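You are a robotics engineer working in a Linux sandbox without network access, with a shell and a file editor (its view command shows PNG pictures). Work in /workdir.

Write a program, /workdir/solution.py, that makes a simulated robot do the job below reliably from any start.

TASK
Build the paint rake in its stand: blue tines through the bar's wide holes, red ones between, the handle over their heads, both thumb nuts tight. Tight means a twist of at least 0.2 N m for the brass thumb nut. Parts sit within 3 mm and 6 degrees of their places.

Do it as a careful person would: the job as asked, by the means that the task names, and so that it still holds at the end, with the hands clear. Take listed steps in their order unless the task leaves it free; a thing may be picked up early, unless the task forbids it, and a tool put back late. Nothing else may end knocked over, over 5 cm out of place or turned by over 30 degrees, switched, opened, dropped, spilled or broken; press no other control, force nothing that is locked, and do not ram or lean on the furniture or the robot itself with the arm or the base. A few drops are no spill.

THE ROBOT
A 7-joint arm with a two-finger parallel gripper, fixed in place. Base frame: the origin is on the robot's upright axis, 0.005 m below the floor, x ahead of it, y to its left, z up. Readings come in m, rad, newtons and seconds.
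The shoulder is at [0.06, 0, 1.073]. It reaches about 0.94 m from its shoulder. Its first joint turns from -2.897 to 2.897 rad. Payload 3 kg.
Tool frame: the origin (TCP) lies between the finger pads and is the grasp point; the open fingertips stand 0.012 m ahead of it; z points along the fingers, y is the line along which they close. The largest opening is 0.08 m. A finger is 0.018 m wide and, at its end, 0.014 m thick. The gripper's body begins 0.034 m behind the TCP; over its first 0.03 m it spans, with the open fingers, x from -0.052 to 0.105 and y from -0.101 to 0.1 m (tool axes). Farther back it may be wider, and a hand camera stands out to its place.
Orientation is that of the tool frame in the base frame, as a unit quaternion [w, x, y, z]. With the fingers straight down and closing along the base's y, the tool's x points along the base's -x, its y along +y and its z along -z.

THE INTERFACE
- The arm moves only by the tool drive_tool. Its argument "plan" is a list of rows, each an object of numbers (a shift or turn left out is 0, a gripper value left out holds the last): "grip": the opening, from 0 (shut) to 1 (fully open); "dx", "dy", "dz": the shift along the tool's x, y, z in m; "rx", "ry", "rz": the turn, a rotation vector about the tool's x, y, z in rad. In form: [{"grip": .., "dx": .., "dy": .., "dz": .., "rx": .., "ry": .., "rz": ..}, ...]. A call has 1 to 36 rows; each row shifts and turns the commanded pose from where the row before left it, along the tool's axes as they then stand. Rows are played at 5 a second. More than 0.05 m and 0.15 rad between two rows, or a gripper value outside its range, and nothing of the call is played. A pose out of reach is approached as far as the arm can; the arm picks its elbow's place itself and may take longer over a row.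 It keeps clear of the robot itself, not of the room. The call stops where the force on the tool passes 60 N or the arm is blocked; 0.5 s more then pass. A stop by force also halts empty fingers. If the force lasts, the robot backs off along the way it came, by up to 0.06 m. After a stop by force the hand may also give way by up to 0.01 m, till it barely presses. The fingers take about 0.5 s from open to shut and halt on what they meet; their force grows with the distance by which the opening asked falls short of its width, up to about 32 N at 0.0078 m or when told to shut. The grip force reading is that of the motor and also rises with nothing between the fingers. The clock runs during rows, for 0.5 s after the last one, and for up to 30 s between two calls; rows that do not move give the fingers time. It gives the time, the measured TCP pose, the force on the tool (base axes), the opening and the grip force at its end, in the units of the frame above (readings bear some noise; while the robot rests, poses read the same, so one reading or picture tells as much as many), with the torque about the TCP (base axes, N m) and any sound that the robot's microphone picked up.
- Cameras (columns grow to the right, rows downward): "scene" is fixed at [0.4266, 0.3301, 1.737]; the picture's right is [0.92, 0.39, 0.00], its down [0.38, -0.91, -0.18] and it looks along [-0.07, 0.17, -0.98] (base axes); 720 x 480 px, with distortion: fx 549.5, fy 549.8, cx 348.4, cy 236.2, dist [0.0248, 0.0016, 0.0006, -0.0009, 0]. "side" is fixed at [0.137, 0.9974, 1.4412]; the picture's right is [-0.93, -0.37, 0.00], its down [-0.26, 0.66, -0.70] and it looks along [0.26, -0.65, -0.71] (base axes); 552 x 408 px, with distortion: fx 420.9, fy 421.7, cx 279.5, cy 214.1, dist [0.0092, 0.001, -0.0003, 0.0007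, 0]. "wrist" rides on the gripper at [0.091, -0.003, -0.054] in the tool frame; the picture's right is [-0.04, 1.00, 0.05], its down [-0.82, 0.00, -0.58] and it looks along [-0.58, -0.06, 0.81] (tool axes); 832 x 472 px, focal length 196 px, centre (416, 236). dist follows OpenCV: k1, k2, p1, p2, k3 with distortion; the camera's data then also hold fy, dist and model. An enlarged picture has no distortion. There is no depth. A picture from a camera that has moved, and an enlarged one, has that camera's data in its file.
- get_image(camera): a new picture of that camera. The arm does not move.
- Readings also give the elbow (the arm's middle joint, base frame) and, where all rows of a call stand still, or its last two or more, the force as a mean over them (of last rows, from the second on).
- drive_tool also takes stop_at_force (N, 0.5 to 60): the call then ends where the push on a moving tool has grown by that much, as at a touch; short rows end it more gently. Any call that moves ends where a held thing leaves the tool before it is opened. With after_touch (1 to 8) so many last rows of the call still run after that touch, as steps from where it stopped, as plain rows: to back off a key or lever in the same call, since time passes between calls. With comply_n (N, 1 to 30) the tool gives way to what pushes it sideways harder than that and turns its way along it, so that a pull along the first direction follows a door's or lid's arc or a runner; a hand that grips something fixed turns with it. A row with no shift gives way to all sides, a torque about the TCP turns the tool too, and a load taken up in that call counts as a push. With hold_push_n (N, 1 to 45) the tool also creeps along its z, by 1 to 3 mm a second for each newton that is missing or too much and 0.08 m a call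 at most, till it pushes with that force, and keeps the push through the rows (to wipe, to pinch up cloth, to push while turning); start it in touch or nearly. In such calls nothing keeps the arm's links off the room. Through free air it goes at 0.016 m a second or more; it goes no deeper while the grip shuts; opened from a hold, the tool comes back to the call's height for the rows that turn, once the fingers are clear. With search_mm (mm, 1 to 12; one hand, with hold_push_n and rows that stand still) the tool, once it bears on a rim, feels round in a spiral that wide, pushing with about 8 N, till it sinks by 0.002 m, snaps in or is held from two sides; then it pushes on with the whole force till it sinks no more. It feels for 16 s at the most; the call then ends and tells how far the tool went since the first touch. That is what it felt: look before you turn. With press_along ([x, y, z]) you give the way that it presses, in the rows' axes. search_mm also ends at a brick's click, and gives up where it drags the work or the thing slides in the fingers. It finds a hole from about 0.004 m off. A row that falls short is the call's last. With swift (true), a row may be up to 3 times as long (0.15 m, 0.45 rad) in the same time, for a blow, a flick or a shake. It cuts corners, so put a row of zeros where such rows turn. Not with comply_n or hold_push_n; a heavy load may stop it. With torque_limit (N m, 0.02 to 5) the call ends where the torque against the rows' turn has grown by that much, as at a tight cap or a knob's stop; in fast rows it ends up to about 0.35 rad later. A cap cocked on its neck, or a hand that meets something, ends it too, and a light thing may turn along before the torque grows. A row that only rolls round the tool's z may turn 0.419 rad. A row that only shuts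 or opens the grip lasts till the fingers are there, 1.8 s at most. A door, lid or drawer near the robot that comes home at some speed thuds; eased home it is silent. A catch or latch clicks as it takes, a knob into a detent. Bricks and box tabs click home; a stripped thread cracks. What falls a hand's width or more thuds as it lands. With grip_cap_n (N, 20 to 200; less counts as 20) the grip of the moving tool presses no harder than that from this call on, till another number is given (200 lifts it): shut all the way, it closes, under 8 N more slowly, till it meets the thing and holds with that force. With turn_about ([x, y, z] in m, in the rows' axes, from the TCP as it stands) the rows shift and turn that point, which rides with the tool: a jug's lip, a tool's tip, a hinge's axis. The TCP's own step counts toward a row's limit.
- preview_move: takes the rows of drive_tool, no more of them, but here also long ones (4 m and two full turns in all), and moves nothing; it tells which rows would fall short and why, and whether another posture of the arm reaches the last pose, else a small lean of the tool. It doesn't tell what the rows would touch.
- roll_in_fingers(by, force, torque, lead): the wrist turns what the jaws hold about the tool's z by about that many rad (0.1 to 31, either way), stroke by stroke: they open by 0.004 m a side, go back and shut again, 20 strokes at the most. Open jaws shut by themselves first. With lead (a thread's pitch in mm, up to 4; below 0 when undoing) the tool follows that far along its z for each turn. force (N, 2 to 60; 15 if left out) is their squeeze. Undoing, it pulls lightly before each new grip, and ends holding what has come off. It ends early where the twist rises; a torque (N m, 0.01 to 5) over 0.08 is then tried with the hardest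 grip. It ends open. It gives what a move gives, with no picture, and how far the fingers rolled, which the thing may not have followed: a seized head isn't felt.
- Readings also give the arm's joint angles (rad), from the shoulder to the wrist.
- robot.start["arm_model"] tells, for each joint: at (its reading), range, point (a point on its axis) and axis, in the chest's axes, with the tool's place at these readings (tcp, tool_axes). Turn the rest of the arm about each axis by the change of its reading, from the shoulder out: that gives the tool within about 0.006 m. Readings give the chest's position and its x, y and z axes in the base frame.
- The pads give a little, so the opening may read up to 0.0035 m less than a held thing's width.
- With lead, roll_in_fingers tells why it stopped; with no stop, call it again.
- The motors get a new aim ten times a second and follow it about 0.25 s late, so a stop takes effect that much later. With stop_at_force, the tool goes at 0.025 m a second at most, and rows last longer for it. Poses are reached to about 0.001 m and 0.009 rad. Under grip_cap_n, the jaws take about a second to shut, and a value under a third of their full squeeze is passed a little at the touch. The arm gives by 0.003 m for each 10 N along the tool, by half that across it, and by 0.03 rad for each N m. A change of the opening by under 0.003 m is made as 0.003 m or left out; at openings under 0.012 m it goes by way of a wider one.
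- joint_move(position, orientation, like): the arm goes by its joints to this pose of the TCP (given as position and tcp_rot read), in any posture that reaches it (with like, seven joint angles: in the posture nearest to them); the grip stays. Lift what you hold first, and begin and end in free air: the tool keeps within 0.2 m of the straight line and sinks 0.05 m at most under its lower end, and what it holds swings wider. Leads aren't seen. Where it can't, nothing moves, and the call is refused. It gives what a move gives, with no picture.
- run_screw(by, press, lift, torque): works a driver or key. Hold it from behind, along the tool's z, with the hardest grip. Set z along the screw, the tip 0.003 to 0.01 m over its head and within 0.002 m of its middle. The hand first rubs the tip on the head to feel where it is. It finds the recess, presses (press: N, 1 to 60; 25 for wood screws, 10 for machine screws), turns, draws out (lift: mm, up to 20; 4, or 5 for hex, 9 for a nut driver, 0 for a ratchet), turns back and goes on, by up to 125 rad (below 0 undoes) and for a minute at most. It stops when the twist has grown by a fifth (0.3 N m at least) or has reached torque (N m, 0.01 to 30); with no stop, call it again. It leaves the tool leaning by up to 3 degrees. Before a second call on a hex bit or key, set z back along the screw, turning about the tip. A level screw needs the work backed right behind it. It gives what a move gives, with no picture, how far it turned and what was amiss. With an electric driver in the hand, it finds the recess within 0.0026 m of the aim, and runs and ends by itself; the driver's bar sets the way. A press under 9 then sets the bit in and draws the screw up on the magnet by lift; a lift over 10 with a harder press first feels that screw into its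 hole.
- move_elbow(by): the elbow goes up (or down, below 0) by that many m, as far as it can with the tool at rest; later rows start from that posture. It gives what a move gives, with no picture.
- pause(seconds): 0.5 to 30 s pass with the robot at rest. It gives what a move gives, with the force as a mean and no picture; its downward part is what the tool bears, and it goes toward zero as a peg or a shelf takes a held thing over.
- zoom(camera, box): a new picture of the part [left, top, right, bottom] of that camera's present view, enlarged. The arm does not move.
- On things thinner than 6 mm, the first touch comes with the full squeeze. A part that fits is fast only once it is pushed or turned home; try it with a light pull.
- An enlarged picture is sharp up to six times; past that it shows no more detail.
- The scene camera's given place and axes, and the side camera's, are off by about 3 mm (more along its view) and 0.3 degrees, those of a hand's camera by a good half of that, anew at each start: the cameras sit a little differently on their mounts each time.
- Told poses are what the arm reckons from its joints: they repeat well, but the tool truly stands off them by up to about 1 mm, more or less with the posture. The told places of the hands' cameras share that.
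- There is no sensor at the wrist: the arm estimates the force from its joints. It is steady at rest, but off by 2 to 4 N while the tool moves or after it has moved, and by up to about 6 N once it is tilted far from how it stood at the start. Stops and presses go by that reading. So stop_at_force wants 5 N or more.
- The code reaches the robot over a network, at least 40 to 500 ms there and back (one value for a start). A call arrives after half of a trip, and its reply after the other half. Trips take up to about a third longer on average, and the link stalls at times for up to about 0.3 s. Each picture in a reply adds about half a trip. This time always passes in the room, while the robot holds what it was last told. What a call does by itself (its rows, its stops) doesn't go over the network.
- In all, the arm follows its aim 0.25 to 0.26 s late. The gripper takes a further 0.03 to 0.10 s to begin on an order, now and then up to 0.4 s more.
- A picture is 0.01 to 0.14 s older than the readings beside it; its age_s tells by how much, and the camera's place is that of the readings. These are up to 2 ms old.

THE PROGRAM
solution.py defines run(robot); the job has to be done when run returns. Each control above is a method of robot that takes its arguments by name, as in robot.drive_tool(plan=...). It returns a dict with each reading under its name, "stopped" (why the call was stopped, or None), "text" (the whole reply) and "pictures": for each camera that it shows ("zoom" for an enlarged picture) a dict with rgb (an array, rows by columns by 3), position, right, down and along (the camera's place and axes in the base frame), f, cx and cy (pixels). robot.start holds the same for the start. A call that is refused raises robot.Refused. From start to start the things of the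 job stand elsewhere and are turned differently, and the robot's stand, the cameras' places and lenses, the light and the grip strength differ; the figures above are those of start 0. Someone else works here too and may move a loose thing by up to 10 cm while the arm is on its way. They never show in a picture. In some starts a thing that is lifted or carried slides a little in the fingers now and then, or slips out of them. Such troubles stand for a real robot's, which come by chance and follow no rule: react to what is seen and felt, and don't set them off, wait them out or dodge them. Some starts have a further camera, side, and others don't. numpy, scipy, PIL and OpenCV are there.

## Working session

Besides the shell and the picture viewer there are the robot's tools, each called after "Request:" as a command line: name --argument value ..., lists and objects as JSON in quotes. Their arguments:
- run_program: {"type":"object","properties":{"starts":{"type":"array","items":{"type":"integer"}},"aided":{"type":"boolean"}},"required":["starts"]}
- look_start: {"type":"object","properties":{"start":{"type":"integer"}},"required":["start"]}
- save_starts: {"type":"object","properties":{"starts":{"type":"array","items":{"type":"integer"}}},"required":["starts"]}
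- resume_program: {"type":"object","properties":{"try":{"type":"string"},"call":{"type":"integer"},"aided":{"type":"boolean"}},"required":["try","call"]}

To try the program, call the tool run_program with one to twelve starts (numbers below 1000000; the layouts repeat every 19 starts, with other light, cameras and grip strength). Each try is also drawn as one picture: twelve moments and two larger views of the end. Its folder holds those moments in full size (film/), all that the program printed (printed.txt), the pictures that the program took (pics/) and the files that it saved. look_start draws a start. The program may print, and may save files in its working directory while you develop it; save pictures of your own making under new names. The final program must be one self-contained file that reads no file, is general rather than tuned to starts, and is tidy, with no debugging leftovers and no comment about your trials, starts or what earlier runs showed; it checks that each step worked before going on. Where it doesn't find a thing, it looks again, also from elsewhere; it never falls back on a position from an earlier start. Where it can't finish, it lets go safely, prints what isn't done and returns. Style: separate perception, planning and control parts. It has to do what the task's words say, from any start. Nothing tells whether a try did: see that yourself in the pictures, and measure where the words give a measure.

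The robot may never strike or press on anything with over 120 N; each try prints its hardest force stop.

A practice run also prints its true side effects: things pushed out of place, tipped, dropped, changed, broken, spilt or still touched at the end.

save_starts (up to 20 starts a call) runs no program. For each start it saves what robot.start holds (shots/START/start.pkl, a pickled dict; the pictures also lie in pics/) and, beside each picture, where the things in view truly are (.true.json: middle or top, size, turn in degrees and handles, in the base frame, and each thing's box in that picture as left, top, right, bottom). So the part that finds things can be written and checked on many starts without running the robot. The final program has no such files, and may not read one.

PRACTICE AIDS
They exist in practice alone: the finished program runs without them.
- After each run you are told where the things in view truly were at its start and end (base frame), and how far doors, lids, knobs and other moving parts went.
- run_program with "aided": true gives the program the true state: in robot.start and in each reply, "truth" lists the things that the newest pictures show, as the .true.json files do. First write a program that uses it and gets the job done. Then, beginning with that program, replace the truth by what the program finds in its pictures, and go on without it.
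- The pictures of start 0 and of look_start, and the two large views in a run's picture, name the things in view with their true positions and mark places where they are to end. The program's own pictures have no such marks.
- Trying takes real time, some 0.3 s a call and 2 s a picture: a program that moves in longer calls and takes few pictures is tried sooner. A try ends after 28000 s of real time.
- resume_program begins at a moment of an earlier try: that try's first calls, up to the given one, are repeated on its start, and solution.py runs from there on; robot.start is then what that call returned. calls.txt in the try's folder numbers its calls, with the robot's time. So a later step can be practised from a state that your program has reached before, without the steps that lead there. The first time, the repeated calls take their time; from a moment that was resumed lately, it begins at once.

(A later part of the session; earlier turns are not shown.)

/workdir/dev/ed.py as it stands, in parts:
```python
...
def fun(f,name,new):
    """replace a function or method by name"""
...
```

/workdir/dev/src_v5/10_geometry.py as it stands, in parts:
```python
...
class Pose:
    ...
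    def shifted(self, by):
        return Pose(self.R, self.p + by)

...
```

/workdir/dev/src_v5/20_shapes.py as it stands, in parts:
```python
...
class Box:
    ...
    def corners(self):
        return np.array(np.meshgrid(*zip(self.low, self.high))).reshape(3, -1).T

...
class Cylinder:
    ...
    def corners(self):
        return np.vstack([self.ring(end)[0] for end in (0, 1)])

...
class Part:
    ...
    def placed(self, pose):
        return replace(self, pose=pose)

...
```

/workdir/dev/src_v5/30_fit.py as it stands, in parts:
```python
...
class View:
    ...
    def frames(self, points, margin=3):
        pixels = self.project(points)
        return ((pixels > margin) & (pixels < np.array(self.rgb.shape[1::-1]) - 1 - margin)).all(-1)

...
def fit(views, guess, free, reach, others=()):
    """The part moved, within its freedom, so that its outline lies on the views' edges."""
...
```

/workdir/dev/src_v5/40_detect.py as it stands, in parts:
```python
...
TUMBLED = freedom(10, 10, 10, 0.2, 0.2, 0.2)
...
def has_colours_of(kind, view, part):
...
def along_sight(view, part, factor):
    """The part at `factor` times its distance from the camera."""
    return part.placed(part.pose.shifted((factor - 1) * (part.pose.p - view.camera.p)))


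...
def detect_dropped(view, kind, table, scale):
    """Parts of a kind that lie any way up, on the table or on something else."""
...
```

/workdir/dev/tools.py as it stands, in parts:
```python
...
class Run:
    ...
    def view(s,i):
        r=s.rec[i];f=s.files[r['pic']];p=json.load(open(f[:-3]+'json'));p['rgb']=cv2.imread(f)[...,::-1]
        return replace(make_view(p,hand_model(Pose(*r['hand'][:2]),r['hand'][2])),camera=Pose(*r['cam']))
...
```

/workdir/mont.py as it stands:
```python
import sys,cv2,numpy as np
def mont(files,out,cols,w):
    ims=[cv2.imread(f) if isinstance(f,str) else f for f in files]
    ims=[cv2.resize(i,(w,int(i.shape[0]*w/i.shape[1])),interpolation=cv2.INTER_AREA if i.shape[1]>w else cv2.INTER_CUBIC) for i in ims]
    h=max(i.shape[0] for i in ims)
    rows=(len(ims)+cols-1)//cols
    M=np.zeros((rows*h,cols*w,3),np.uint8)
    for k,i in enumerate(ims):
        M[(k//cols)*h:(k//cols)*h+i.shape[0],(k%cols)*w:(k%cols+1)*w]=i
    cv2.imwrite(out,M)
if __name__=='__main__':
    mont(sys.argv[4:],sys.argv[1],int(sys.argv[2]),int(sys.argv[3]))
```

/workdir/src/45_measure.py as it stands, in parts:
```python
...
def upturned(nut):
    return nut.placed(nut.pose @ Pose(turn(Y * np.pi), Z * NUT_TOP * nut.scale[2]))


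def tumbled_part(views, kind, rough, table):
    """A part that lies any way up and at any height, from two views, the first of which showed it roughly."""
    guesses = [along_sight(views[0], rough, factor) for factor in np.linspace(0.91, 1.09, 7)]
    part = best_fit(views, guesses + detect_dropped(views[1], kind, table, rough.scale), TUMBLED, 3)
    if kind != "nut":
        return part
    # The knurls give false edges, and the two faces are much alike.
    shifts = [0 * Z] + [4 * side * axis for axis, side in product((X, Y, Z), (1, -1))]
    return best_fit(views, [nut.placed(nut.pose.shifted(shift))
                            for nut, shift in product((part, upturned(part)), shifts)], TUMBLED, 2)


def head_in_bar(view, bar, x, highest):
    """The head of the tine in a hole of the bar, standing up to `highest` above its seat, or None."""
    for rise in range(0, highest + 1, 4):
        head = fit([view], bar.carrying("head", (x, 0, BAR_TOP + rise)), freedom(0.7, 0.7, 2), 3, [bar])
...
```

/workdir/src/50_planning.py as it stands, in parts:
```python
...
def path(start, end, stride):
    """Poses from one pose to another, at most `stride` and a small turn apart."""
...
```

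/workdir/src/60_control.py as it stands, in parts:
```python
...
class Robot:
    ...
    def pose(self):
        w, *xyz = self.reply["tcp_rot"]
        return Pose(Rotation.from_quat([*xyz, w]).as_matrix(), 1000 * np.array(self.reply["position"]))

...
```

```bash
cd /workdir && cat src/30_fit* src/40_detect*
```

```text
# =============================================================================
# Perception: pictures, and fitting models to their edges
# =============================================================================

# Brightness and two colour differences, the latter stressed: shadows have little colour.
EDGE_COLOURS = np.array([[0.4, 0.4, 0.2], [0.8, -0.8, 0], [0.35, 0.35, -0.7]], np.float32)


@dataclass(frozen=True)
class View:
    """A picture without distortion, its camera, the hand as it stood, and what that held."""
    rgb: np.ndarray
    camera: Pose
    focal: float
    centre: np.ndarray
    hand: Part
    load: Part = None

    def project(self, points):
        local = self.camera.inverse()(points)
        return self.centre + self.focal * local[..., :2] / np.maximum(local[..., 2:], 1.0)

    def rays(self, pixels):
        flat = (np.asarray(pixels, float) - self.centre) / self.focal
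        return unit(np.concatenate([flat, np.ones_like(flat[..., :1])], -1) @ self.camera.R.T)

    def on_level(self, pixels, z):
        rays = self.rays(pixels)
        return self.camera.p + rays * (z - self.camera.p[2]) / np.minimum(rays[..., 2:], -0.02)

    def pixel_size(self, points):
        return np.maximum(self.camera.inverse()(points)[..., 2], 1.0) / self.focal

    def frames(self, points, margin=3):
        pixels = self.project(points)
        return ((pixels > margin) & (pixels < np.array(self.rgb.shape[1::-1]) - 1 - margin)).all(-1)

    def shows(self, points):
        hidden = [part.hides(points, self.camera.p) for part in (self.hand, self.load) if part]
        return self.frames(points) & ~np.any(hidden, axis=0)

    def sample(self, pixels):
        """Colours at a two-dimensional array of pixel positions."""
        pixels = pixels.astype(np.float32)
        return cv2.remap(self.rgb, pixels[..., 0], pixels[..., 1], cv2.INTER_LINEAR,
                         borderMode=cv2.BORDER_REPLICATE)

    def colours(self, points):
        return self.sample(self.project(points)[None])[0]

    def corrected(self, mount_error):
        return replace(self, camera=self.camera.nudged(mount_error))


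def make_view(picture, hand):
    rgb, focal = picture["rgb"].astype(np.float32), picture["f"]
    centre = np.array([picture["cx"], picture["cy"]]) - 0.5
    if picture.get("dist") is not None:
        lens = np.array([[focal, 0, centre[0]], [0, picture.get("fy", focal), centre[1]], [0, 0, 1]])
        ideal = np.array([[focal, 0, centre[0]], [0, focal, centre[1]], [0, 0, 1]])
        rgb = cv2.undistort(rgb, lens, np.array(picture["dist"], float), None, ideal)
    axes = np.column_stack([picture["right"], picture["down"], picture["along"]])
    camera = Pose(Rotation.from_matrix(axes).as_matrix(), 1000 * np.array(picture["position"]))
    return View(rgb, camera, focal, centre, hand)


class EdgeMatch:
    """For each visible point of a part's outline, the likeliest edge within `reach` of it."""

    def __init__(self, view, part, reach, others=()):
        eye = view.camera.p
        outlines = [solid.outline(part.local(eye)) for solid in part.shape]
        points, tangents = (np.vstack(column) for column in zip(*outlines))
        weights = np.repeat([solid.weight for solid in part.shape], [len(line[0]) for line in outlines])
        world = part.at(points)
        seen = view.shows(world)
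        for thing in (part, *others):
            seen &= ~thing.hides(world, eye)
        self.view, self.points, self.weights, world = view, points[seen], weights[seen], world[seen]
        pixels = view.project(world)
        along = unit(view.project(part.at(self.points + 0.1 * tangents[seen])) - pixels)
        self.normals = along[:, ::-1] * [1, -1]
        self.targets, self.strength = pixels, np.zeros(len(pixels))
        self.pixel = view.pixel_size(world)
        self.reach = np.clip(reach / self.pixel, 2.0, 60.0)
        if len(pixels):
            self._search(pixels, along)

    def _search(self, pixels, along):
        half = int(np.ceil(self.reach.max())) + 3
        steps = np.arange(-half, half + 1.0)
        line = pixels[:, None] + steps[None, :, None] * self.normals[:, None]
        profile = np.mean([self.view.sample(line + side * along[:, None]) for side in (-1, 0, 1)], 0)
        slope = np.linalg.norm(gaussian_filter1d(profile @ EDGE_COLOURS.T, 1.0, 1, order=1), axis=2)
        peaks = (slope >= np.roll(slope, 1, 1)) & (slope > np.roll(slope, -1, 1))
        distance = np.abs(steps) / self.reach[:, None]
        merit = np.sqrt(slope) * np.exp(-distance ** 2) * (peaks & (distance <= 1))
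        rows, best = np.arange(len(pixels)), np.clip(merit.argmax(1), 1, 2 * half - 1)
        before, peak, after = (slope[rows, best + k] for k in (-1, 0, 1))
        fraction = np.clip(0.5 * (after - before) / np.maximum(2 * peak - before - after, 1e-6), -1, 1)
        self.targets = pixels + (steps[best] + fraction)[:, None] * self.normals
        self.strength = np.clip((peak - 1.0) / 2.0, 0, 1) * (merit[rows, best] > 0)

    def misses(self, part, view=None):
        """Signed distances in pixels from the outline to the edges found."""
        pixels = (view or self.view).project(part.at(self.points))
        return ((pixels - self.targets) * self.normals).sum(1)

    def hits(self, part):
        return self.strength * (np.abs(self.misses(part)) < np.maximum(0.8, 0.45 / self.pixel))


def robust_solve(misses, matches, freedom, start):
    """Parameters that make misses(parameters) small; `freedom` is their likely size."""
    weights = np.concatenate([m.weights * m.strength for m in matches])
    tolerance = np.concatenate([m.reach for m in matches]) / 3
    free = np.flatnonzero(freedom)
    values = start.copy()
    for _ in range(2):
        errors = misses(values)
        slopes = np.column_stack([(misses(values + 1e-3 * freedom * np.eye(len(values))[i]) - errors) / 1e-3
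                                  for i in free])
        step = np.zeros(len(free))
        for widening in (3, 2, 1.5, 1, 1):
            trust = weights / (1 + ((errors + slopes @ step) / (widening * tolerance)) ** 2) ** 2
            weighted = slopes.T * trust / tolerance ** 2
            step = -np.linalg.solve(weighted @ slopes + np.eye(len(free)),
                                    weighted @ errors + values[free] / freedom[free])
        values[free] += step * freedom[free]
    return values


def freedom(x=0, y=0, z=0, roll=0, pitch=0, yaw=0, width=0, height=0):
    return np.array([x, y, z, roll, pitch, yaw, width, height], float)


def fit(views, guess, free, reach, others=()):
    """The part moved, within its freedom, so that its outline lies on the views' edges."""
    step = np.zeros(8)
    for distance in np.geomspace(reach, 0.8, 2 + int(2 * np.log2(reach / 0.8))):
        matches = [EdgeMatch(view, guess.nudged(step), distance, others) for view in views]
        if sum(len(m.points) for m in matches) < 10:
            return replace(guess, support=0.0)
        step = robust_solve(lambda s: np.concatenate([m.misses(guess.nudged(s)) for m in matches]),
                            matches, free, step)
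    part = guess.nudged(step)
    return replace(part, support=sum(m.hits(part) @ m.weights for m in matches)
                   / sum(m.weights.sum() for m in matches))


def calibrate(sightings):
    """The error of the hand camera's mount, and the bar, from (view, bar) pairs."""
    first = sightings[0][1]
    guess = first.placed(upright(first.pose.p, first.pose.yaw))
    free = np.concatenate([freedom(20, 20, 20, yaw=0.1, width=0.1, height=0.1), [3] * 3, [0.005] * 3])
    values = np.zeros(14)
    matches = [EdgeMatch(view, bar, 1.0) for view, bar in sightings]

    def misses(v):
        return np.concatenate([m.misses(guess.nudged(v[:8]), view.corrected(v[8:]))
                               for m, (view, _) in zip(matches, sightings)])

    for slack in (0.02, 0.1, 0.4):
        values = robust_solve(lambda v: slack * misses(v), matches, free, values)
    for reach in (1.5, 1.0, 0.8):
        matches = [EdgeMatch(view.corrected(values[8:]), guess.nudged(values[:8]), reach)
                   for view, _ in sightings]
        values = robust_solve(misses, matches, free, values)
    bar = guess.nudged(values[:8])
    supports = sorted(np.average(m.hits(bar), weights=m.weights) for m in matches)
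    return values[8:], replace(bar, support=supports[1])


# =============================================================================
# Perception: finding the parts
# =============================================================================

def warmth(rgb):
    return rgb[..., 0] - rgb[..., 2]


def brightness(rgb):
    return (rgb[..., 0] + rgb[..., 1]) / 2


def greyness(rgb):
    return rgb.min(-1) - 0.5 * np.ptp(rgb, axis=-1)


def redness(rgb):
    return 255 * (rgb[..., 0] - 2 * rgb[..., 1] + np.minimum(rgb[..., 1], rgb[..., 2])) / (rgb[..., 0] + 25)


def blueness(rgb):
    return 255 * (rgb[..., 2] - rgb[..., 0]) / (rgb[..., 2] + 25)


def saturation(rgb):
    return np.ptp(rgb, axis=-1) / (rgb.max(-1) + 5)


def yellowness(rgb):
    """The hue of a warm colour: 0 is red and 1 is yellow."""
    return (rgb[..., 1] - rgb[..., 2]) / np.maximum(warmth(rgb), 1)


CHANNELS = {"bar": (warmth, brightness), "handle": (warmth, redness), "stand": (greyness,),
            "loaded stand": (), "block": (warmth, brightness), "nut": (warmth, brightness),
            "red": (redness,), "blue": (blueness,)}
FACE_LEVELS = {"bar": (BAR_TOP,), "handle": (PLATE_TOP,), "stand": (FOOT_TOP, STAND_TOP),
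               "loaded stand": (FOOT_TOP, SEAT + BAR_TOP), "block": (BLOCK_TOP,), "nut": (NUT_TOP,)}
LEAST_SUPPORT = {"bar": 0.6, "handle": 0.6, "stand": 0.42, "loaded stand": 0.4, "block": 0.55, "nut": 0.55,
                 "red": 0.55, "blue": 0.55}
TUMBLED = freedom(10, 10, 10, 0.2, 0.2, 0.2)
# How a part that has been dropped may come to lie, with its length along x.
TUMBLES = {**{kind: [turn(Y * pitch) @ turn(X * roll) for pitch, roll in product((0, -0.28, 0.28), rolls)]
              for kind, rolls in (("bar", (0, -1.57, 1.57, -1.93, 1.93)), ("handle", (0, -1.76, 1.76, np.pi)))},
           "nut": [np.eye(3), turn(Y * np.pi)] + [turn(Z * k * np.pi / 4) @ turn(Y * np.pi / 2) for k in range(8)],
           **{colour: [turn(Y * pitch) for pitch in (1.47, -1.47, 1, -1)] for colour in SHAFT_RADII}}


def blobs(view, channel, thinnest):
    """Outlines of the patches that stand out in a colour channel, at a ladder of thresholds."""
    image = cv2.GaussianBlur(channel(view.rgb), (0, 0), 0.8)
    for level in np.concatenate([np.geomspace(12, 80, 12), np.arange(92, 250, 12)]):
        mask = cv2.morphologyEx((image > level).astype(np.uint8), cv2.MORPH_OPEN, np.ones((thinnest, thinnest)))
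        for contour in cv2.findContours(mask, cv2.RETR_LIST, cv2.CHAIN_APPROX_SIMPLE)[0]:
            if -cv2.contourArea(contour, oriented=True) > 20:
                yield contour[:, 0].astype(float)


def footprint(view, pixels, z):
    """Centre, yaw and sides of the rectangle round an outline cast on a level, and its fill."""
    points = view.on_level(pixels, z)[:, :2].astype(np.float32)
    centre, sides, degrees = cv2.minAreaRect(points)
    yaw = np.radians(degrees + (90 if sides[1] > sides[0] else 0))
    fill = cv2.contourArea(points) / max(sides[0] * sides[1], 1)
    return np.array([*centre, z]), yaw, np.array([max(sides), min(sides)]) + 1e-3, fill


def patch_guesses(view, kind, table, scale, slack, attitudes=(np.eye(3),)):
    """Poses and sizes at which the model would cover a patch of the picture: the best for each attitude."""
    slender = kind in SHAFT_RADII
    patches = [footprint(view, outline, table) for channel in CHANNELS[kind]
               for outline in blobs(view, channel, 1 if slender else 3)]
    guesses = []
    for attitude in attitudes:
        model = Part(SHAPES[kind], Pose(attitude), scale).standing_on(0).without_studs()
        size, found = np.ptp(model.corners(), axis=0).max(), []
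        for centre, yaw, sides, fill in patches:
            if fill < (0.25 if slender else 0.5) or not 0.6 < sides[0] / size < 2.6 or length(centre[:2]) > 1100:
                continue
            part = model.placed(upright(centre, yaw) @ model.pose)
            for _ in range(3):
                middle, _, expected, _ = footprint(view, view.project(part.corners()), table)
                growth = np.clip(part.scale[0] / scale[0] * sides[0] / expected[0], *slack)
                part = Part(part.shape, part.pose.shifted(0.85 * (centre - middle)), scale * growth)
            misfit = np.abs(np.log(sides / expected)) @ [1, 0.4]
            if misfit < (0.5 if kind in ("nut", "block") else 0.25) and (kind != "nut" or is_brass(view, part)):
                found.append((misfit, len(found), replace(part, shape=SHAPES[kind])))
        guesses += distinct([part for _, _, part in sorted(found)], 4)[:60 // len(attitudes) if kind == "nut" else 10]
    return guesses


def distinct(parts, apart):
    kept = []
    for part in parts:
        if all(length(part.pose.p - other.pose.p) > apart for other in kept):
            kept.append(part)
    return kept


def edge_directions(view, points):
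    """The edges of a view on a level grid, as complex numbers of twice their angle."""
    pixels = view.project(points)
    image = cv2.GaussianBlur(np.sqrt(view.sample(pixels) + 8) @ EDGE_COLOURS.T, (0, 0), 1.0)
    slope = (cv2.Sobel(image, -1, 1, 0) + 1j * cv2.Sobel(image, -1, 0, 1)) / 8
    doubled = (slope ** 2).sum(-1)
    return -doubled / (np.abs(doubled) + 0.03) * view.frames(points, 6)


def edge_guesses(view, kind, around, scale, cell=2.0, cells=384):
    """Upright poses near a point of the table at which the model's level edges meet the view's."""
    points, tangents = (np.vstack(column) for column in
                        zip(*(solid.outline(FROM_ABOVE) for solid in SHAPES[kind])))
    steps = (np.arange(cells) - cells // 2) * cell
    grid = np.stack(np.meshgrid(steps, steps, [0]), -1)[:, :, 0] + around
    levels = [(fft2(edge_directions(view, grid + Z * z * scale[2])),
               (points[:, 2] == z) & (tangents[:, 2] == 0)) for z in FACE_LEVELS[kind]]
    best, best_yaw = np.zeros((2, cells, cells), np.float32)
    for yaw in np.radians(np.arange(0, 1 if kind == "nut" else 180, 2)):
        spectrum = 0
        for directions, chosen in levels:
            spots = np.round(points[chosen] * scale @ turn(Z * yaw).T / cell).astype(int)
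            template = np.zeros((cells, cells), np.complex64)
            template[spots[:, 1], spots[:, 0]] = (tangents[chosen] @ [1, 1j, 0] * np.exp(1j * yaw)) ** 2
            spectrum = spectrum + directions * fft2(template).conj()
        votes = ifft2(spectrum).real
        best_yaw[votes > best] = yaw
        best = np.maximum(best, votes)
    peaks = np.argwhere((best == cv2.dilate(best, np.ones((9, 9)))) & (best > 0))
    peaks = sorted(map(tuple, peaks), key=lambda peak: -best[peak])[:10]
    return [Part(SHAPES[kind], upright(grid[peak], best_yaw[peak]), scale) for peak in peaks]


def face_colour(view, part, points):
    """Median colour of the visible ones among some points of a part, or None."""
    world = part.at(points)
    seen = view.shows(world) & ~part.hides(world, view.camera.p)
    return np.median(view.colours(world[seen]), 0) if seen.any() else None


def is_hole(view, part, spot):
    """Whether a spot on a level face is much darker than the ring round it."""
    inside, around = (face_colour(view, part, circle(np.array(spot), radius)[0]) for radius in (0.8, 8))
    return inside is not None and around is not None and inside[0] < 0.8 * around[0]


def is_brass(view, nut):
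    colour = np.median(view.colours(nut.at(circle(Z * 0.6 * NUT_TOP, 8)[0])), 0)
    return colour.max() > 235 or saturation(colour) > 0.4 and 0.3 < yellowness(colour) < 1.1


def head_colour(view, head, *others):
    """'red' or 'blue' if a tine's head fills this place, else None.  If its outline fits, it may be pale with glare."""
    points = head.at(np.vstack([circle(Z * z, radius)[0] for z in (2, 6, 10) for radius in (2, 5)]))
    seen = view.shows(points)
    for other in others:
        seen &= ~other.hides(points, view.camera.p)
    if not seen.any():
        return None
    colours = view.colours(points[seen])
    if np.mean(blueness(colours) > 25) > 0.4:
        return "blue"
    if np.mean((redness(colours) > 70) & (yellowness(colours) < 0.2)) > 0.4:
        return "red"
    if head.support > 0.7:
        return "red" if np.median(blueness(colours)) < -45 else "blue"
    return None


def has_flank_of(kind, view, part):
    """Whether a long part that is seen from the side, where its holes don't show, is of the right wood."""
    z = BAR_TOP / 2 if kind == "bar" else GRIP_TOP / 2
    colour = np.median(view.colours(part.at([(x, 0, z) for x in range(-30, 31, 10)])), 0)
    if kind == "bar":
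        return saturation(colour) > 0.1 and yellowness(colour) > 0.45
    return saturation(colour) > 0.25 and yellowness(colour) < 0.55


def has_colours_of(kind, view, part):
    if kind in PLATES and abs(part.pose.R[:, 2] @ unit(part.middle - view.camera.p)) < 0.3:
        return part.support > 0.8 and view.frames(part.corners()).all() and has_flank_of(kind, view, part)
    if kind == "bar":
        return sum(is_hole(view, part, spot) for spot in product(HOLE_XS, [0], (0, BAR_TOP))) >= 4
    if kind == "handle":
        colour = face_colour(view, part, list(product((-85, -70, 70, 85), [0], (0, PLATE_TOP))))
        return (colour is not None and saturation(colour) > 0.25 and yellowness(colour) < 0.55
                and any(is_hole(view, part, spot) for spot in product(STUD_XS, [0], (0, PLATE_TOP)))
                and not any(is_hole(view, part, spot) for spot in product((-70, 70), [0], (0, BAR_TOP))))
    if kind in ("stand", "loaded stand"):
        colour = face_colour(view, part, [(x, y, FOOT_TOP) for x in range(-80, 81, 20) for y in (-28, 28)])
        return colour is not None and saturation(colour) < 0.33 and colour.max() > 60
    if kind == "block":
        colour = face_colour(view, part, [(x, 0, BLOCK_TOP) for x in (-50, -20, 0, 20, 50)])
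        seats = sum(bool(head_colour(view, part.carrying("head", seat))) or is_hole(view, part, seat)
                    for seat in BLOCK_SEATS)
        return colour is not None and saturation(colour) > 0.1 and yellowness(colour) > 0.25 and seats >= 4
    if kind == "nut":
        on_its_rim = abs(part.pose.R[2, 2]) < 0.5
        return is_brass(view, part) and (on_its_rim or any(is_hole(view, part, Z * z) for z in (0, NUT_TOP)))
    return head_colour(view, part) == kind


def convincing(view, kind, parts):
    """Those of the parts that fit the view in outline and colour, the best first."""
    parts = [part for part in parts if part.support > LEAST_SUPPORT[kind] and has_colours_of(kind, view, part)
             and (kind not in SHAFT_RADII or view.frames(part.corners()).all())]
    return distinct(sorted(parts, key=lambda part: -part.support), 18)


def confirmed(view, kind, guesses, slack=0.0):
    """Those of some level guesses that can be slid to fit the view."""
    free = freedom(15, 15, yaw=0 if kind == "nut" else 0.15, width=slack)
    return convincing(view, kind, [fit([view], guess, free, 4 if kind == "nut" else 6) for guess in guesses])


def detect(view, kind, around, scale):
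    """Upright parts of a kind on the table, within some 400 mm of a point on it."""
    if kind not in FACE_LEVELS:
        return []
    guesses = patch_guesses(view, kind, around[2], scale, (1, 1)) + edge_guesses(view, kind, around, scale)
    return confirmed(view, kind, [guess for guess in guesses if length(guess.pose.p - around) < 550])


def along_sight(view, part, factor):
    """The part at `factor` times its distance from the camera."""
    return part.placed(part.pose.shifted((factor - 1) * (part.pose.p - view.camera.p)))


def in_line(view, part, other):
    """Whether two parts are at the same place in a view."""
    return length(np.cross(unit(part.middle - view.camera.p), other.middle - view.camera.p)) < 10


def detect_dropped(view, kind, table, scale):
    """Parts of a kind that lie any way up, on the table or on something else."""
    if kind not in TUMBLES:
        return []
    guesses = [replace(along_sight(view, guess, scale[0] / guess.scale[0]), scale=scale)
               for guess in patch_guesses(view, kind, table, scale, (1, 1.5), TUMBLES[kind])]
    parts = [fit([view], guess, TUMBLED, 6 if kind in PLATES else 3) for guess in guesses]
    return convincing(view, kind, [part for part in parts if -25 < part.foot - table < 120])
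```

```bash
cd /workdir && cat /tmp/u.py; cat build.sh; cat src/10_geo*
```

```text
exec(open('/workdir/dev/tools.py').read())
ims=[];Rs={}
for run,i,Rm,pp,sc,sup,h in pickle.load(open('/tmp/nuts.pkl','rb')):
    R=Rs.setdefault(run,None) or Run(run);Rs[run]=R
    p=Part(SHAPES['nut'],Pose(Rm,pp),sc,sup);row=[]
    if sup>0.93 and p.pose.tilt<0.1 and len(ims)>1: continue
    for v in (R.view(i),R.view(i+1)):
        c=v.project(p.middle);r=30/v.pixel_size(p.middle)
        M=np.array([[65/r,0,65-65/r*c[0]],[0,65/r,65-65/r*c[1]]])
        im=cv2.warpAffine(np.clip(v.rgb,0,255).astype(np.uint8)[...,::-1],M,(130,130))
        hull=cv2.convexHull((v.project(p.corners())@M[:,:2].T+M[:,2]).astype(np.int32));cv2.polylines(im,[hull],True,(0,255,0) if has_colours_of('nut',v,p) else (0,0,255),1)
        row.append(im)
    im=np.hstack(row);cv2.putText(im,f'{i} {sup:.2f} h{h:.0f}',(2,12),0,.45,(0,255,255),1);ims.append(im)
while len(ims)%6: ims.append(ims[0]*0)
cv2.imwrite('/workdir/v/m1.png',np.vstack([np.hstack(ims[k:k+6]) for k in range(0,len(ims),6)]))
#!/bin/bash
# build.sh dev [extra files] | final
cd /workdir
if [ "$1" = final ]; then cat src/*.py | grep -vE '^\s*trace\(' > solution.py
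else shift; cat src/*.py "$@" dev/tracer.py > solution.py; fi
python3 -c "import ast;ast.parse(open('/workdir/solution.py').read())"
"""Builds the paint rake in its stand: bar, six tines, handle, two thumb nuts.

Perception fits solid models of the parts to the pictures, planning turns the
parts' poses into poses of the tool, and control moves the arm and checks every
step by sight and by touch.  All lengths in this file are millimetres; the class
Robot converts them.
"""
from contextlib import suppress
from dataclasses import dataclass, field, replace
from functools import partial
from itertools import chain, product

import cv2
import numpy as np
from scipy.fft import fft2, ifft2
from scipy.ndimage import gaussian_filter1d
from scipy.spatial import KDTree
from scipy.spatial.transform import Rotation

# =============================================================================
# Geometry
# =============================================================================

X, Y, Z = np.eye(3)


def turn(vector):
    """Rotation matrix of a rotation vector."""
    return cv2.Rodrigues(np.asarray(vector, float))[0]


def turn_vector(matrix):
    return Rotation.from_matrix(matrix).as_rotvec()


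def unit(v):
    return v / np.maximum(np.linalg.norm(v, axis=-1, keepdims=True), 1e-12)


def length(v):
    return float(np.linalg.norm(v))


def heading(yaw):
    return np.array([np.cos(yaw), np.sin(yaw), 0.0])


def wrap(angle, period=2 * np.pi):
    return (angle + period / 2) % period - period / 2


@dataclass(frozen=True)
class Pose:
    R: np.ndarray = field(default_factory=lambda: np.eye(3))
    p: np.ndarray = field(default_factory=lambda: np.zeros(3))

    def __matmul__(self, other):
        return Pose(self.R @ other.R, self.R @ other.p + self.p)

    def __call__(self, points):
        return np.asarray(points, float) @ self.R.T + self.p

    def inverse(self):
        return Pose(self.R.T, -self.R.T @ self.p)

    def shifted(self, by):
        return Pose(self.R, self.p + by)

    def at_height(self, z):
        return Pose(self.R, np.array([self.p[0], self.p[1], z]))

    def nudged(self, step):
        """Shifted by step[:3] and turned by step[3:6] in its own axes."""
        return self @ Pose(turn(step[3:6]), np.asarray(step[:3], float))

    @property
    def yaw(self):
        return float(np.arctan2(self.R[1, 0], self.R[0, 0]))

    @property
    def tilt(self):
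        return float(np.arccos(np.clip(self.R[2, 2], -1, 1)))


def upright(position, yaw):
    return Pose(turn(Z * yaw), np.array(position, float))
```

```bash
cd /workdir && ls -t /tmp/*.py | head; for f in $(grep -l nuts.pkl /tmp/*.py); do echo "== $f"; cat $f; done; cat dev/tools.py; cat dev/tracer.py
```

```text
/tmp/u.py
/tmp/t.py
/tmp/fk.py
/tmp/t4.py
/tmp/t3.py
/tmp/cfg.py
/tmp/t2.py
/tmp/e.py
/tmp/x.py
== /tmp/t.py
exec(open('/workdir/dev/tools.py').read())
out=[]
for run in ('025_start33','030_start50','031_start103','033_start103'):
    R=Run(run);B=state(run)
    idx=[i for i,r in enumerate(R.rec) if r['tag']=='two views' and r['parts'][0][0]=='nut'][::2]
    for i in idx:
        vs=[R.view(i),R.view(i+1)]
        p=tumbled_part(vs,'nut',R.parts(i-1)[0],B.table)
        if p.support>0.64 and p.foot>B.table-5: out.append((run,i,p.pose.R,p.pose.p,p.scale,p.support,p.foot-B.table))
pickle.dump(out,open('/tmp/nuts.pkl','wb'))
== /tmp/u.py
exec(open('/workdir/dev/tools.py').read())
ims=[];Rs={}
for run,i,Rm,pp,sc,sup,h in pickle.load(open('/tmp/nuts.pkl','rb')):
    R=Rs.setdefault(run,None) or Run(run);Rs[run]=R
    p=Part(SHAPES['nut'],Pose(Rm,pp),sc,sup);row=[]
    if sup>0.93 and p.pose.tilt<0.1 and len(ims)>1: continue
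    for v in (R.view(i),R.view(i+1)):
        c=v.project(p.middle);r=30/v.pixel_size(p.middle)
        M=np.array([[65/r,0,65-65/r*c[0]],[0,65/r,65-65/r*c[1]]])
        im=cv2.warpAffine(np.clip(v.rgb,0,255).astype(np.uint8)[...,::-1],M,(130,130))
        hull=cv2.convexHull((v.project(p.corners())@M[:,:2].T+M[:,2]).astype(np.int32));cv2.polylines(im,[hull],True,(0,255,0) if has_colours_of('nut',v,p) else (0,0,255),1)
        row.append(im)
    im=np.hstack(row);cv2.putText(im,f'{i} {sup:.2f} h{h:.0f}',(2,12),0,.45,(0,255,255),1);ims.append(im)
while len(ims)%6: ims.append(ims[0]*0)
cv2.imwrite('/workdir/v/m1.png',np.vstack([np.hstack(ims[k:k+6]) for k in range(0,len(ims),6)]))
import glob,json,pickle,os,sys,time
exec(''.join(open(f).read() for f in sorted(glob.glob('/workdir/src/*.py'))))
sys.path.insert(0,'/workdir')
from mont import mont
np.set_printoptions(precision=2,suppress=True,linewidth=200)
def truth(s):
    seen={}
    for f in glob.glob(f'/workdir/shots/{s}/pics/*.true.json'):
        for th in json.load(open(f))['things']: seen[(th['name'],tuple(th['centre']))]=th
    return list(seen.values())
def true_scale(T):
    t=[q for q in T if 'rake stand' in q['name']][0]
    b=[q for q in T if 'rake bar' in q['name']][0]
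    s=(t['size'][0]+b['size'][0])/.502;return np.array([s,s,(t['size'][2]+b['size'][2])/.112])
def true_parts(T,kind):
    sc=true_scale(T);name={'bar':'rake bar','stand':'rake stand','handle':'rake handle','nut':'thumb nut','block':'tine block','head':' tine'}[kind]
    out=[]
    for t in T:
        if t['name'].endswith(name):
            p=np.array(t['centre'])*1000;p[2]=t['foot_top_z'][0]*1000+(44*sc[2] if kind=='head' else 0)
            out.append(Part(SHAPES[kind],upright(p,np.radians(t['yaw'])),sc))
    return out
def tool_of(r):
    q=r['tcp_rot'];return Pose(Rotation.from_quat([q[1],q[2],q[3],q[0]]).as_matrix(),np.array(r['position'])*1000)
def draw(view,parts,reach=0.8,others=(),k=1):
    im=cv2.resize(np.clip(view.rgb,0,255).astype(np.uint8)[...,::-1],None,fx=k,fy=k,interpolation=cv2.INTER_CUBIC).copy()
    for part in parts:
        m=EdgeMatch(view,part,reach,others)
        for u,h in zip(view.project(part.at(m.points)),m.hits(part)):
            cv2.circle(im,tuple(np.round(((u+.5)*k-.5)*16).astype(int)),16,(0,255,0) if h>.5 else (255,0,255),-1,cv2.LINE_AA,4)
    return im
def trace(*a): pass
class Run:
    def __init__(s,d):
        s.d=glob.glob(f'/workdir/runs/{d}')[0];s.rec=pickle.load(open(s.d+'/rec.pkl','rb'))
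        s.files=[f for f in sorted(glob.glob(s.d+'/pics/*.png'),key=lambda f:int(os.path.basename(f).split('_')[0])) if not os.path.basename(f).startswith('000')]
    def view(s,i):
        r=s.rec[i];f=s.files[r['pic']];p=json.load(open(f[:-3]+'json'));p['rgb']=cv2.imread(f)[...,::-1]
        return replace(make_view(p,hand_model(Pose(*r['hand'][:2]),r['hand'][2])),camera=Pose(*r['cam']))
    def parts(s,i): return [Part(SHAPES.get(k),Pose(R,p),sc) for k,R,p,sc in s.rec[i]['parts']]
    def image(s,i):
        im=np.clip(s.view(i).rgb,0,255).astype(np.uint8)[...,::-1].copy()
        for d in s.rec[i]['dots']:
            for u in d: cv2.circle(im,tuple(np.round(u[:2]*16).astype(int)),14,(0,255,0) if u[2]>.5 else (255,0,255),-1,cv2.LINE_AA,4)
        cv2.putText(im,f"{i} {s.rec[i]['tag']}",(5,25),0,.8,(0,255,255),2);return im
import re
def state(run,call=None):
    run=run.replace('_','_start') if 'start' not in run else run
    if call is None: call=max(int(re.findall(r'state_(\d+)',f)[0]) for f in glob.glob(f'/workdir/runs/{run}/state_*'))
    j,b,me,g,aim=eval(open(f'/workdir/runs/{run}/state_{call}.txt').read())
    B=Bench.__new__(Bench);vars(B).update(b);return B


# ---- development tracing (not part of the final program) ----
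import pickle as _pickle, traceback as _tb, time as _time
np.set_printoptions(precision=2, suppress=True, linewidth=250)
_S = dict(t0=_time.time(), log=None, pics=0, calls=globals().get('_CALL0', 0), rec=[], ids={})
_make_view = make_view
def make_view(picture, hand):
    v = _make_view(picture, hand); _S['ids'][id(v.rgb)] = picture.get('_n'); return v
def _kind(p):
    return next((k for k, s in SHAPES.items() if s is p.shape), 'part')
def _src(a):
    if isinstance(a, Part): return f"Part(SHAPES[{_kind(a)!r}],{_src(a.pose)},{_src(a.scale)})"
    if isinstance(a, Pose): return f"Pose({_src(a.R)},{_src(a.p)})"
    if isinstance(a, np.ndarray): return f"np.array({a.tolist()}).reshape({a.shape})"
    if isinstance(a, dict): return '{' + ','.join(f'{k!r}:{_src(v)}' for k, v in a.items() if k not in ('robot', 'bench', 'troubles')) + '}'
    if isinstance(a, list): return '[' + ','.join(map(_src, a)) + ']'
    if isinstance(a, tuple): return '(' + ''.join(_src(b) + ',' for b in a) + ')'
    return repr(a)
def _fmt(a):
    if isinstance(a, Exception) and not isinstance(a, Failure): return _tb.format_exc()
    if isinstance(a, Job):
        open(f"state_{_S['calls']}.txt", 'w').write(_src((vars(a), vars(a.bench), a.robot.mount_error, a.robot.grip, a.robot.aim)))
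        return f"at call {_S['calls']} real {_time.time() - _S['t0']:.0f} cpu {_time.process_time():.0f}"
    if isinstance(a, Part): return f"<{_kind(a)} {a.pose.p} yaw {np.degrees(a.pose.yaw):.2f} tilt {np.degrees(a.pose.tilt):.1f} sup {a.support:.2f}>"
    if isinstance(a, View): return f"[pic {_S['ids'].get(id(a.rgb))} rec {len(_S['rec'])}]"
    if isinstance(a, Pose): return f"<{a.p} {np.degrees(turn_vector(a.R))}>"
    if isinstance(a, (float, np.floating)): return f"{a:.2f}"
    return str(a)
def trace(*args):
    print(*map(_fmt, args), file=_S['log'], flush=True)
    v = next((a for a in args if isinstance(a, View)), None)
    if v is not None:
        dots = []
        for p in args:
            if isinstance(p, Part):
                m = EdgeMatch(v, p, 0.8); dots.append(np.column_stack([v.project(p.at(m.points)), m.hits(p)]).astype(np.float32))
        _S['rec'].append(dict(tag=args[0].strip(), pic=_S['ids'].get(id(v.rgb)), cam=(v.camera.R, v.camera.p), hand=(v.hand.pose.R, v.hand.pose.p, 2 * v.hand.shape[-3].low[1]),
            parts=[(_kind(p), p.pose.R, p.pose.p, p.scale) for p in args if isinstance(p, Part)], dots=dots))
class _Proxy:
    def __init__(s, api): s._a = api; s.start = api.start; s.Refused = api.Refused; s._last = set()
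    def __getattr__(s, name):
        def call(**k):
            d = {a: b for a, b in k.items() if a != 'plan'}
            try: r = getattr(s._a, name)(**k)
            except s._a.Refused as e:
                trace('  # REFUSED', name, d, e); raise
            _S['calls'] += 1
            for p in r.get('pictures', {}).values(): p['_n'] = _S['pics']; _S['pics'] += 1
            if 'position' in r and not r.get('pictures'):
                known = ('clock', 'position', 'tcp_rot', 'wrist_force', 'moment', 'opening', 'grip_force', 'joint', 'elbow', 'chest', 'mean force', 'stopped')
                extra = [l for l in r['text'].split('\n') if not l.startswith(known)]
                trace(f"  #{_S['calls']}", name[:5], len(k.get('plan', [])), d or '', 't', r['clock'], np.array(r['position']) * 1000, 'F', r['wrist_force'], 'Mz', r['moment'][2], 'open', r['opening'] * 1000, r['grip_force'], 'q', np.array(r['joint angles'])[2:], *(['STOP', r['stopped'].replace('the force on the tool changed by as much as was asked', 'TOUCH').split('; the commanded')[0]] if r['stopped'] else []), *extra)
            if r.get('truth'):
                now = {(t['name'], tuple(t['centre']), t['yaw'], t['tilt']) for t in r['truth'] if any(w in t['name'] for w in ('rake', 'tine', 'nut'))}
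                if now - s._last: trace('  truth', *sorted(now - s._last))
                s._last |= now
            return r
        return call
class _Limit(BaseException): pass
_run = run
def run(robot):
    _S['log'] = open('log.txt', 'w'); t0 = _time.time()
    try: _run(_Proxy(robot))
    except (Exception, _Limit):
        trace('CRASH', _tb.format_exc()); print('CRASH', _tb.format_exc()[-300:])
    trace('END real', _time.time() - t0, 'pics', _S['pics'])
    _pickle.dump(_S['rec'], open('rec.pkl', 'wb'))
_trace0 = trace
def trace(*args):
    _trace0(*args)
    if _time.time() - _S['t0'] > globals().get('_LIMIT', 2000) and args[0] not in ('CRASH', 'END'): raise _Limit('development time limit')
```

```bash
cd /workdir && cat src/60_control*
```

```text
# =============================================================================
# Control: the robot
# =============================================================================

class Failure(Exception):
    """A step could not be done."""


def require(condition, complaint):
    if not condition:
        raise Failure(complaint)


class Robot:
    """The robot's controls in millimetres and absolute poses."""

    def __init__(self, api):
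        self.api = api
        self.reply = api.pause(seconds=0.5)
        self.aim = self.pose
        self.grip = self.opening
        self.home = self.joints
        self.mount_error = np.zeros(6)
        self.lens = make_view(api.get_image(camera="wrist")["pictures"]["wrist"], self.hand)
        self.mount = self.pose.inverse() @ self.lens.camera

    @property
    def pose(self):
        w, *xyz = self.reply["tcp_rot"]
        return Pose(Rotation.from_quat([*xyz, w]).as_matrix(), 1000 * np.array(self.reply["position"]))

    @property
    def joints(self):
        return list(self.reply["joint angles"])

    @property
    def contorted(self):
        """Whether the elbow has swung far aside, or the wrist has turned over in passing its straight position."""
        return abs(self.joints[2]) > 1.3 or abs(self.joints[4]) > 1.6 or self.joints[5] < 0

    @property
    def opening(self):
        return 1000 * self.reply["opening"]

    @property
    def moment(self):
        return self.reply["moment"][2]

    @property
    def hand(self):
        return hand_model(self.pose, self.opening)

    @property
    def holds(self):
        return self.grip == 0 and self.opening > 1

    def look_from_above(self):
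        return make_view(self.api.get_image(camera="scene")["pictures"]["scene"], self.hand)

    def look(self, points=None, margin=12):
        """A picture of the hand camera, enlarged to hold the points with a margin in pixels."""
        size = np.array(self.lens.rgb.shape[1::-1])
        share, middle = 1.0, size / 2
        if points is not None:
            pixels = np.clip(replace(self.lens, camera=self.pose @ self.mount).project(points), 0, size)
            share = max(*(np.ptp(pixels, axis=0) + 2 * margin) / size, 1 / 6)
            middle = (pixels.min(0) + pixels.max(0)) / 2
        if share > 0.9:
            picture = self.api.get_image(camera="wrist")["pictures"]["wrist"]
        else:
            corner = np.clip(middle - share * size / 2, 0, size * (1 - share))
            box = [int(value) for value in (*corner, *(corner + share * size))]
            picture = self.api.zoom(camera="wrist", box=box)["pictures"]["zoom"]
        view = make_view(picture, self.hand)
        hand = hand_model(view.camera @ self.mount.inverse(), self.opening)
        return replace(view, hand=hand).corrected(self.mount_error)

    def play(self, poses, **options):
        """Drives through the poses.  Tells whether the way was free."""
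        for first in range(0, len(poses), 36):
            rows, aim = [], self.aim
            for pose in poses[first:first + 36]:
                step, aim = aim.inverse() @ pose, pose
                numbers = np.round([*step.p / 1000, *turn_vector(step.R), min(self.grip / WIDEST, 1)], 7)
                rows.append(dict(zip(("dx", "dy", "dz", "rx", "ry", "rz", "grip"), numbers.tolist())))
            self.reply = self.api.drive_tool(plan=rows, **options)
            self.aim = aim
            if self.reply["stopped"] or length(self.pose.p - aim.p) > 5 + 0.4 * length(self.reply["wrist_force"]):
                self.aim = self.pose
                return False
        return True

    def move(self, *goals, opening=None, stride=40):
        """Moves through free air and learns a little of how the arm stands off its aim."""
        self.grip = self.grip if opening is None else opening
        legs = [pose for start, end in zip((self.aim, *goals), goals) for pose in path(start, end, stride)]
        if not self.play(legs + [goals[-1]]):
            raise Failure(f"a move was cut short ({self.reply['stopped']})")
        error = self.aim.inverse() @ self.pose
        trace('      moved', error.p, turn_vector(error.R) * 1000)
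        self.aim = self.aim.nudged(0.4 * np.concatenate([error.p, turn_vector(error.R)]))

    def travel(self, goal, level, opening=None):
        """Goes up to at least `level`, across, and gently down to the goal."""
        level = max(level, min(self.aim.p[2], goal.p[2]))
        up, over = (within_reach(pose.at_height(level), FULL_REACH) if pose.p[2] < level else pose
                    for pose in (self.aim, goal))
        if opening is not None and opening > self.grip + 1 and self.aim.p[2] < level - 5:
            self.move(up)
        self.move(up, over, opening=opening)
        require(level <= goal.p[2] or self.feel(goal, stride=10, force=15), "something is in the hand's way")

    def straighten(self, height):
        """Brings the arm back to the kind of posture in which it started, with the tool upright."""
        goal = within_reach(tool_at(self.aim.at_height(height).p, facing_and_lean(self.aim)[0]), 600)
        like = [bearing(goal.p), *self.home[1:6], -ROLL_MIDDLE - wrist_roll(goal.p, facing_and_lean(goal)[0])]
        self.reply = self.api.joint_move(position=(goal.p / 1000).tolist(), like=like,
                                         orientation=np.roll(Rotation.from_matrix(goal.R).as_quat(), 1).tolist())
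        self.aim = self.pose

    def settle(self, goal, points, tolerance):
        """Comes down to the goal until some points of the tool lie right, seen from above."""
        self.move(goal.shifted(Z * 5), goal)
        for _ in range(5):
            error = np.linalg.norm((self.pose(points) - goal(points))[:, :2], axis=1).max()
            trace('    settle', error)
            if error < tolerance:
                return
            self.move(goal.shifted(Z * 5), goal)

    def feel(self, goal, stride=1.0, force=7):
        """Goes slowly to the goal, or until a touch.  Tells whether it got there."""
        return self.play(path(self.aim, goal, stride), stop_at_force=force)

    def pull(self, shift, force):
        """Draws what the fingers hold along the table, farther by what the arm gives, and eases off."""
        self.feel(self.aim.shifted(shift + 8 * unit(shift)), stride=0.5, force=force)
        self.play(path(self.aim, Pose(self.aim.R, self.pose.p).at_height(self.aim.p[2]), 2))

    def drag(self, shift, force):
        """Moves sideways while pressing down."""
        self.play([self.aim] * 5 + path(self.aim, self.aim.shifted(shift), 2.5),
                  hold_push_n=force, press_along=(-self.aim.R[2]).tolist())
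        self.aim = self.pose

    def rise(self, by, stride=20):
        self.move(self.aim.shifted(Z * by), stride=stride)

    def set_jaws(self, opening):
        self.grip = opening
        self.play([self.aim])

    def swing_to(self, goal):
        """Rolls the tool on the spot to the facing of a pose close by, and goes there."""
        self.play(spin(self.aim, facing_and_lean(self.aim)[0] - facing_and_lean(goal)[0]))
        self.move(goal)

    def let_go_of_nut(self, opening):
        """Opens and rolls back a little, which frees a pad that has caught in the knurls."""
        self.grip, eased = opening, self.aim.at_height(max(self.aim.p[2], self.pose.p[2]))
        self.play([eased] * 4 + spin(eased, -0.4))

    def run_on(self, angle, opening, stride=0.41):
        """Grips a nut, turns it clockwise while it turns freely, and lets go.  Returns the turn."""
        self.set_jaws(0)
        facing, pressed = facing_and_lean(self.pose)[0], self.aim.shifted(-Z * 0.8)
        self.play([pressed] + spin(pressed, angle, stride), torque_limit=0.4)
        require(self.holds, "there is no nut between the fingers")
        turned = facing - facing_and_lean(self.pose)[0]
        self.let_go_of_nut(opening)
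        trace('    stroke', turned)
        return turned

    def wind(self, angle, opening, twist, idle):
        """Grips a nut, turns it step by step up to a twist, and lets go.  Returns the twist reached.

        Pressing down keeps the stand from turning along.  `idle` collects readings of the
        moment with open fingers, which give its zero.
        """
        idle.append(self.moment)
        self.set_jaws(0)
        require(self.holds, "there is no nut between the fingers")
        self.play([self.aim.shifted(-Z * 2.5)])
        moments, step = [], 0.12
        while not moments or angle > 0 and peak_twist(moments, idle) < twist and not sustained(moments, idle):
            self.play(spin(self.aim, step))
            moments.append(self.moment)
            angle, step = angle - step, 0.12 if self.moment - np.mean(idle) > 0.15 else 0.2
        self.let_go_of_nut(opening)
        idle.append(self.moment)
        trace('    wind', np.mean(idle), np.array(moments), peak_twist(moments, idle))
        return peak_twist(moments, idle)
```

```bash
cd /workdir && cat > /tmp/e.py <<'EOF'
import sys; sys.path.insert(0,'dev')
from ed import *
fun('45','tumbled_part','''def tumbled_part(views, kind, rough, table):
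    """A part that lies any way up and at any height, from two views, the first of which showed it roughly."""
    def likeliest(guesses, reach):
        parts = [fit(views, guess, TUMBLED, reach) for guess in guesses]
        in_both = [part for part in parts if all(view.frames(part.middle, 15) for view in views)]
        return max(in_both, key=lambda part: part.support, default=replace(rough, support=0.0))

    best = likeliest([along_sight(views[0], rough, factor) for factor in np.linspace(0.91, 1.09, 7)]
                     + detect_dropped(views[1], kind, table, rough.scale), 3)
    if kind != "nut":
        return best
    # The knurls give false edges, and the two faces are much alike.
    shifts = [0 * Z] + [4 * side * axis for axis, side in product((X, Y, Z), (1, -1))]
    return likeliest([nut.placed(nut.pose.shifted(shift)) for nut, shift in product((best, upturned(best)), shifts)], 2)
''')
EOF
python3 /tmp/e.py && sed -n 20,45p src/45_measure.py && time python3 /tmp/t.py && python3 /tmp/u.py
```

```text
def upturned(nut):
    return nut.placed(nut.pose @ Pose(turn(Y * np.pi), Z * NUT_TOP * nut.scale[2]))


def tumbled_part(views, kind, rough, table):
    """A part that lies any way up and at any height, from two views, the first of which showed it roughly."""
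    def likeliest(guesses, reach):
        parts = [fit(views, guess, TUMBLED, reach) for guess in guesses]
        in_both = [part for part in parts if all(view.frames(part.middle, 15) for view in views)]
        return max(in_both, key=lambda part: part.support, default=replace(rough, support=0.0))

    best = likeliest([along_sight(views[0], rough, factor) for factor in np.linspace(0.91, 1.09, 7)]
                     + detect_dropped(views[1], kind, table, rough.scale), 3)
    if kind != "nut":
        return best
    # The knurls give false edges, and the two faces are much alike.
    shifts = [0 * Z] + [4 * side * axis for axis, side in product((X, Y, Z), (1, -1))]
    return likeliest([nut.placed(nut.pose.shifted(shift)) for nut, shift in product((best, upturned(best)), shifts)], 2)


def head_in_bar(view, bar, x, highest):
    """The head of the tine in a hole of the bar, standing up to `highest` above its seat, or None."""
    for rise in range(0, highest + 1, 4):
        head = fit([view], bar.carrying("head", (x, 0, BAR_TOP + rise)), freedom(0.7, 0.7, 2), 3, [bar])
real	1m39.675s
user	1m39.690s
sys	0m0.663s
```

View /workdir/v/m1.png

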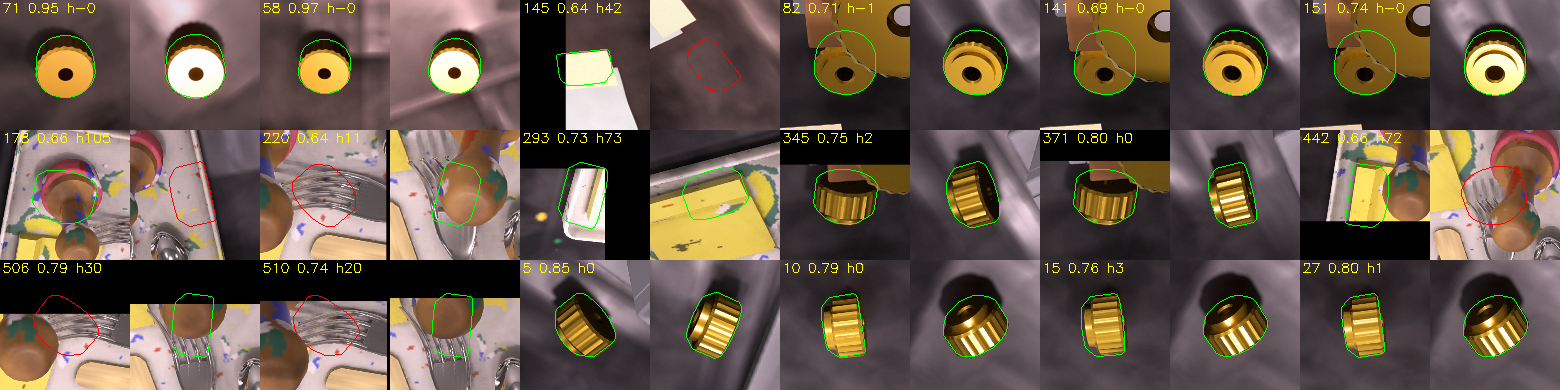

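```bash
cd /workdir && cat > /tmp/e.py <<'EOF'
import sys; sys.path.insert(0,'dev')
from ed import *
fun('45','tumbled_part','''def tumbled_part(views, kind, rough, table):
    """A part that lies any way up and at any height, from two views, the first of which showed it roughly."""
    def shown(part, view):
        if kind == "nut":
            return view.frames(part.corners()).mean() > 0.8 and has_colours_of(kind, view, part)
        return view.frames(part.middle, 15)

    def likeliest(guesses, reach):
        parts = [fit(views, guess, TUMBLED, reach) for guess in guesses]
        return max((part for part in parts if all(shown(part, view) for view in views)),
                   key=lambda part: part.support, default=replace(rough, support=0.0))

    best = likeliest([along_sight(views[0], rough, factor) for factor in np.linspace(0.91, 1.09, 7)]
                     + detect_dropped(views[1], kind, table, rough.scale), 3)
    if kind != "nut":
        return best
    # The knurls give false edges, and the two faces are much alike.
    shifts = [0 * Z] + [4 * side * axis for axis, side in product((X, Y, Z), (1, -1))]
    return likeliest([nut.placed(nut.pose.shifted(shift)) for nut, shift in product((best, upturned(best)), shifts)], 2)
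''')
EOF
python3 /tmp/e.py && sed -n 22,50p src/45_measure.py && time python3 /tmp/t.py && python3 /tmp/u.py
```

```text
def upturned(nut):
    return nut.placed(nut.pose @ Pose(turn(Y * np.pi), Z * NUT_TOP * nut.scale[2]))


def tumbled_part(views, kind, rough, table):
    """A part that lies any way up and at any height, from two views, the first of which showed it roughly."""
    def shown(part, view):
        if kind == "nut":
            return view.frames(part.corners()).mean() > 0.8 and has_colours_of(kind, view, part)
        return view.frames(part.middle, 15)

    def likeliest(guesses, reach):
        parts = [fit(views, guess, TUMBLED, reach) for guess in guesses]
        return max((part for part in parts if all(shown(part, view) for view in views)),
                   key=lambda part: part.support, default=replace(rough, support=0.0))

    best = likeliest([along_sight(views[0], rough, factor) for factor in np.linspace(0.91, 1.09, 7)]
                     + detect_dropped(views[1], kind, table, rough.scale), 3)
    if kind != "nut":
        return best
    # The knurls give false edges, and the two faces are much alike.
    shifts = [0 * Z] + [4 * side * axis for axis, side in product((X, Y, Z), (1, -1))]
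    return likeliest([nut.placed(nut.pose.shifted(shift)) for nut, shift in product((best, upturned(best)), shifts)], 2)


def head_in_bar(view, bar, x, highest):
    """The head of the tine in a hole of the bar, standing up to `highest` above its seat, or None."""
    for rise in range(0, highest + 1, 4):
        head = fit([view], bar.carrying("head", (x, 0, BAR_TOP + rise)), freedom(0.7, 0.7, 2), 3, [bar])
real	1m32.320s
user	1m32.621s
sys	0m0.460s
```

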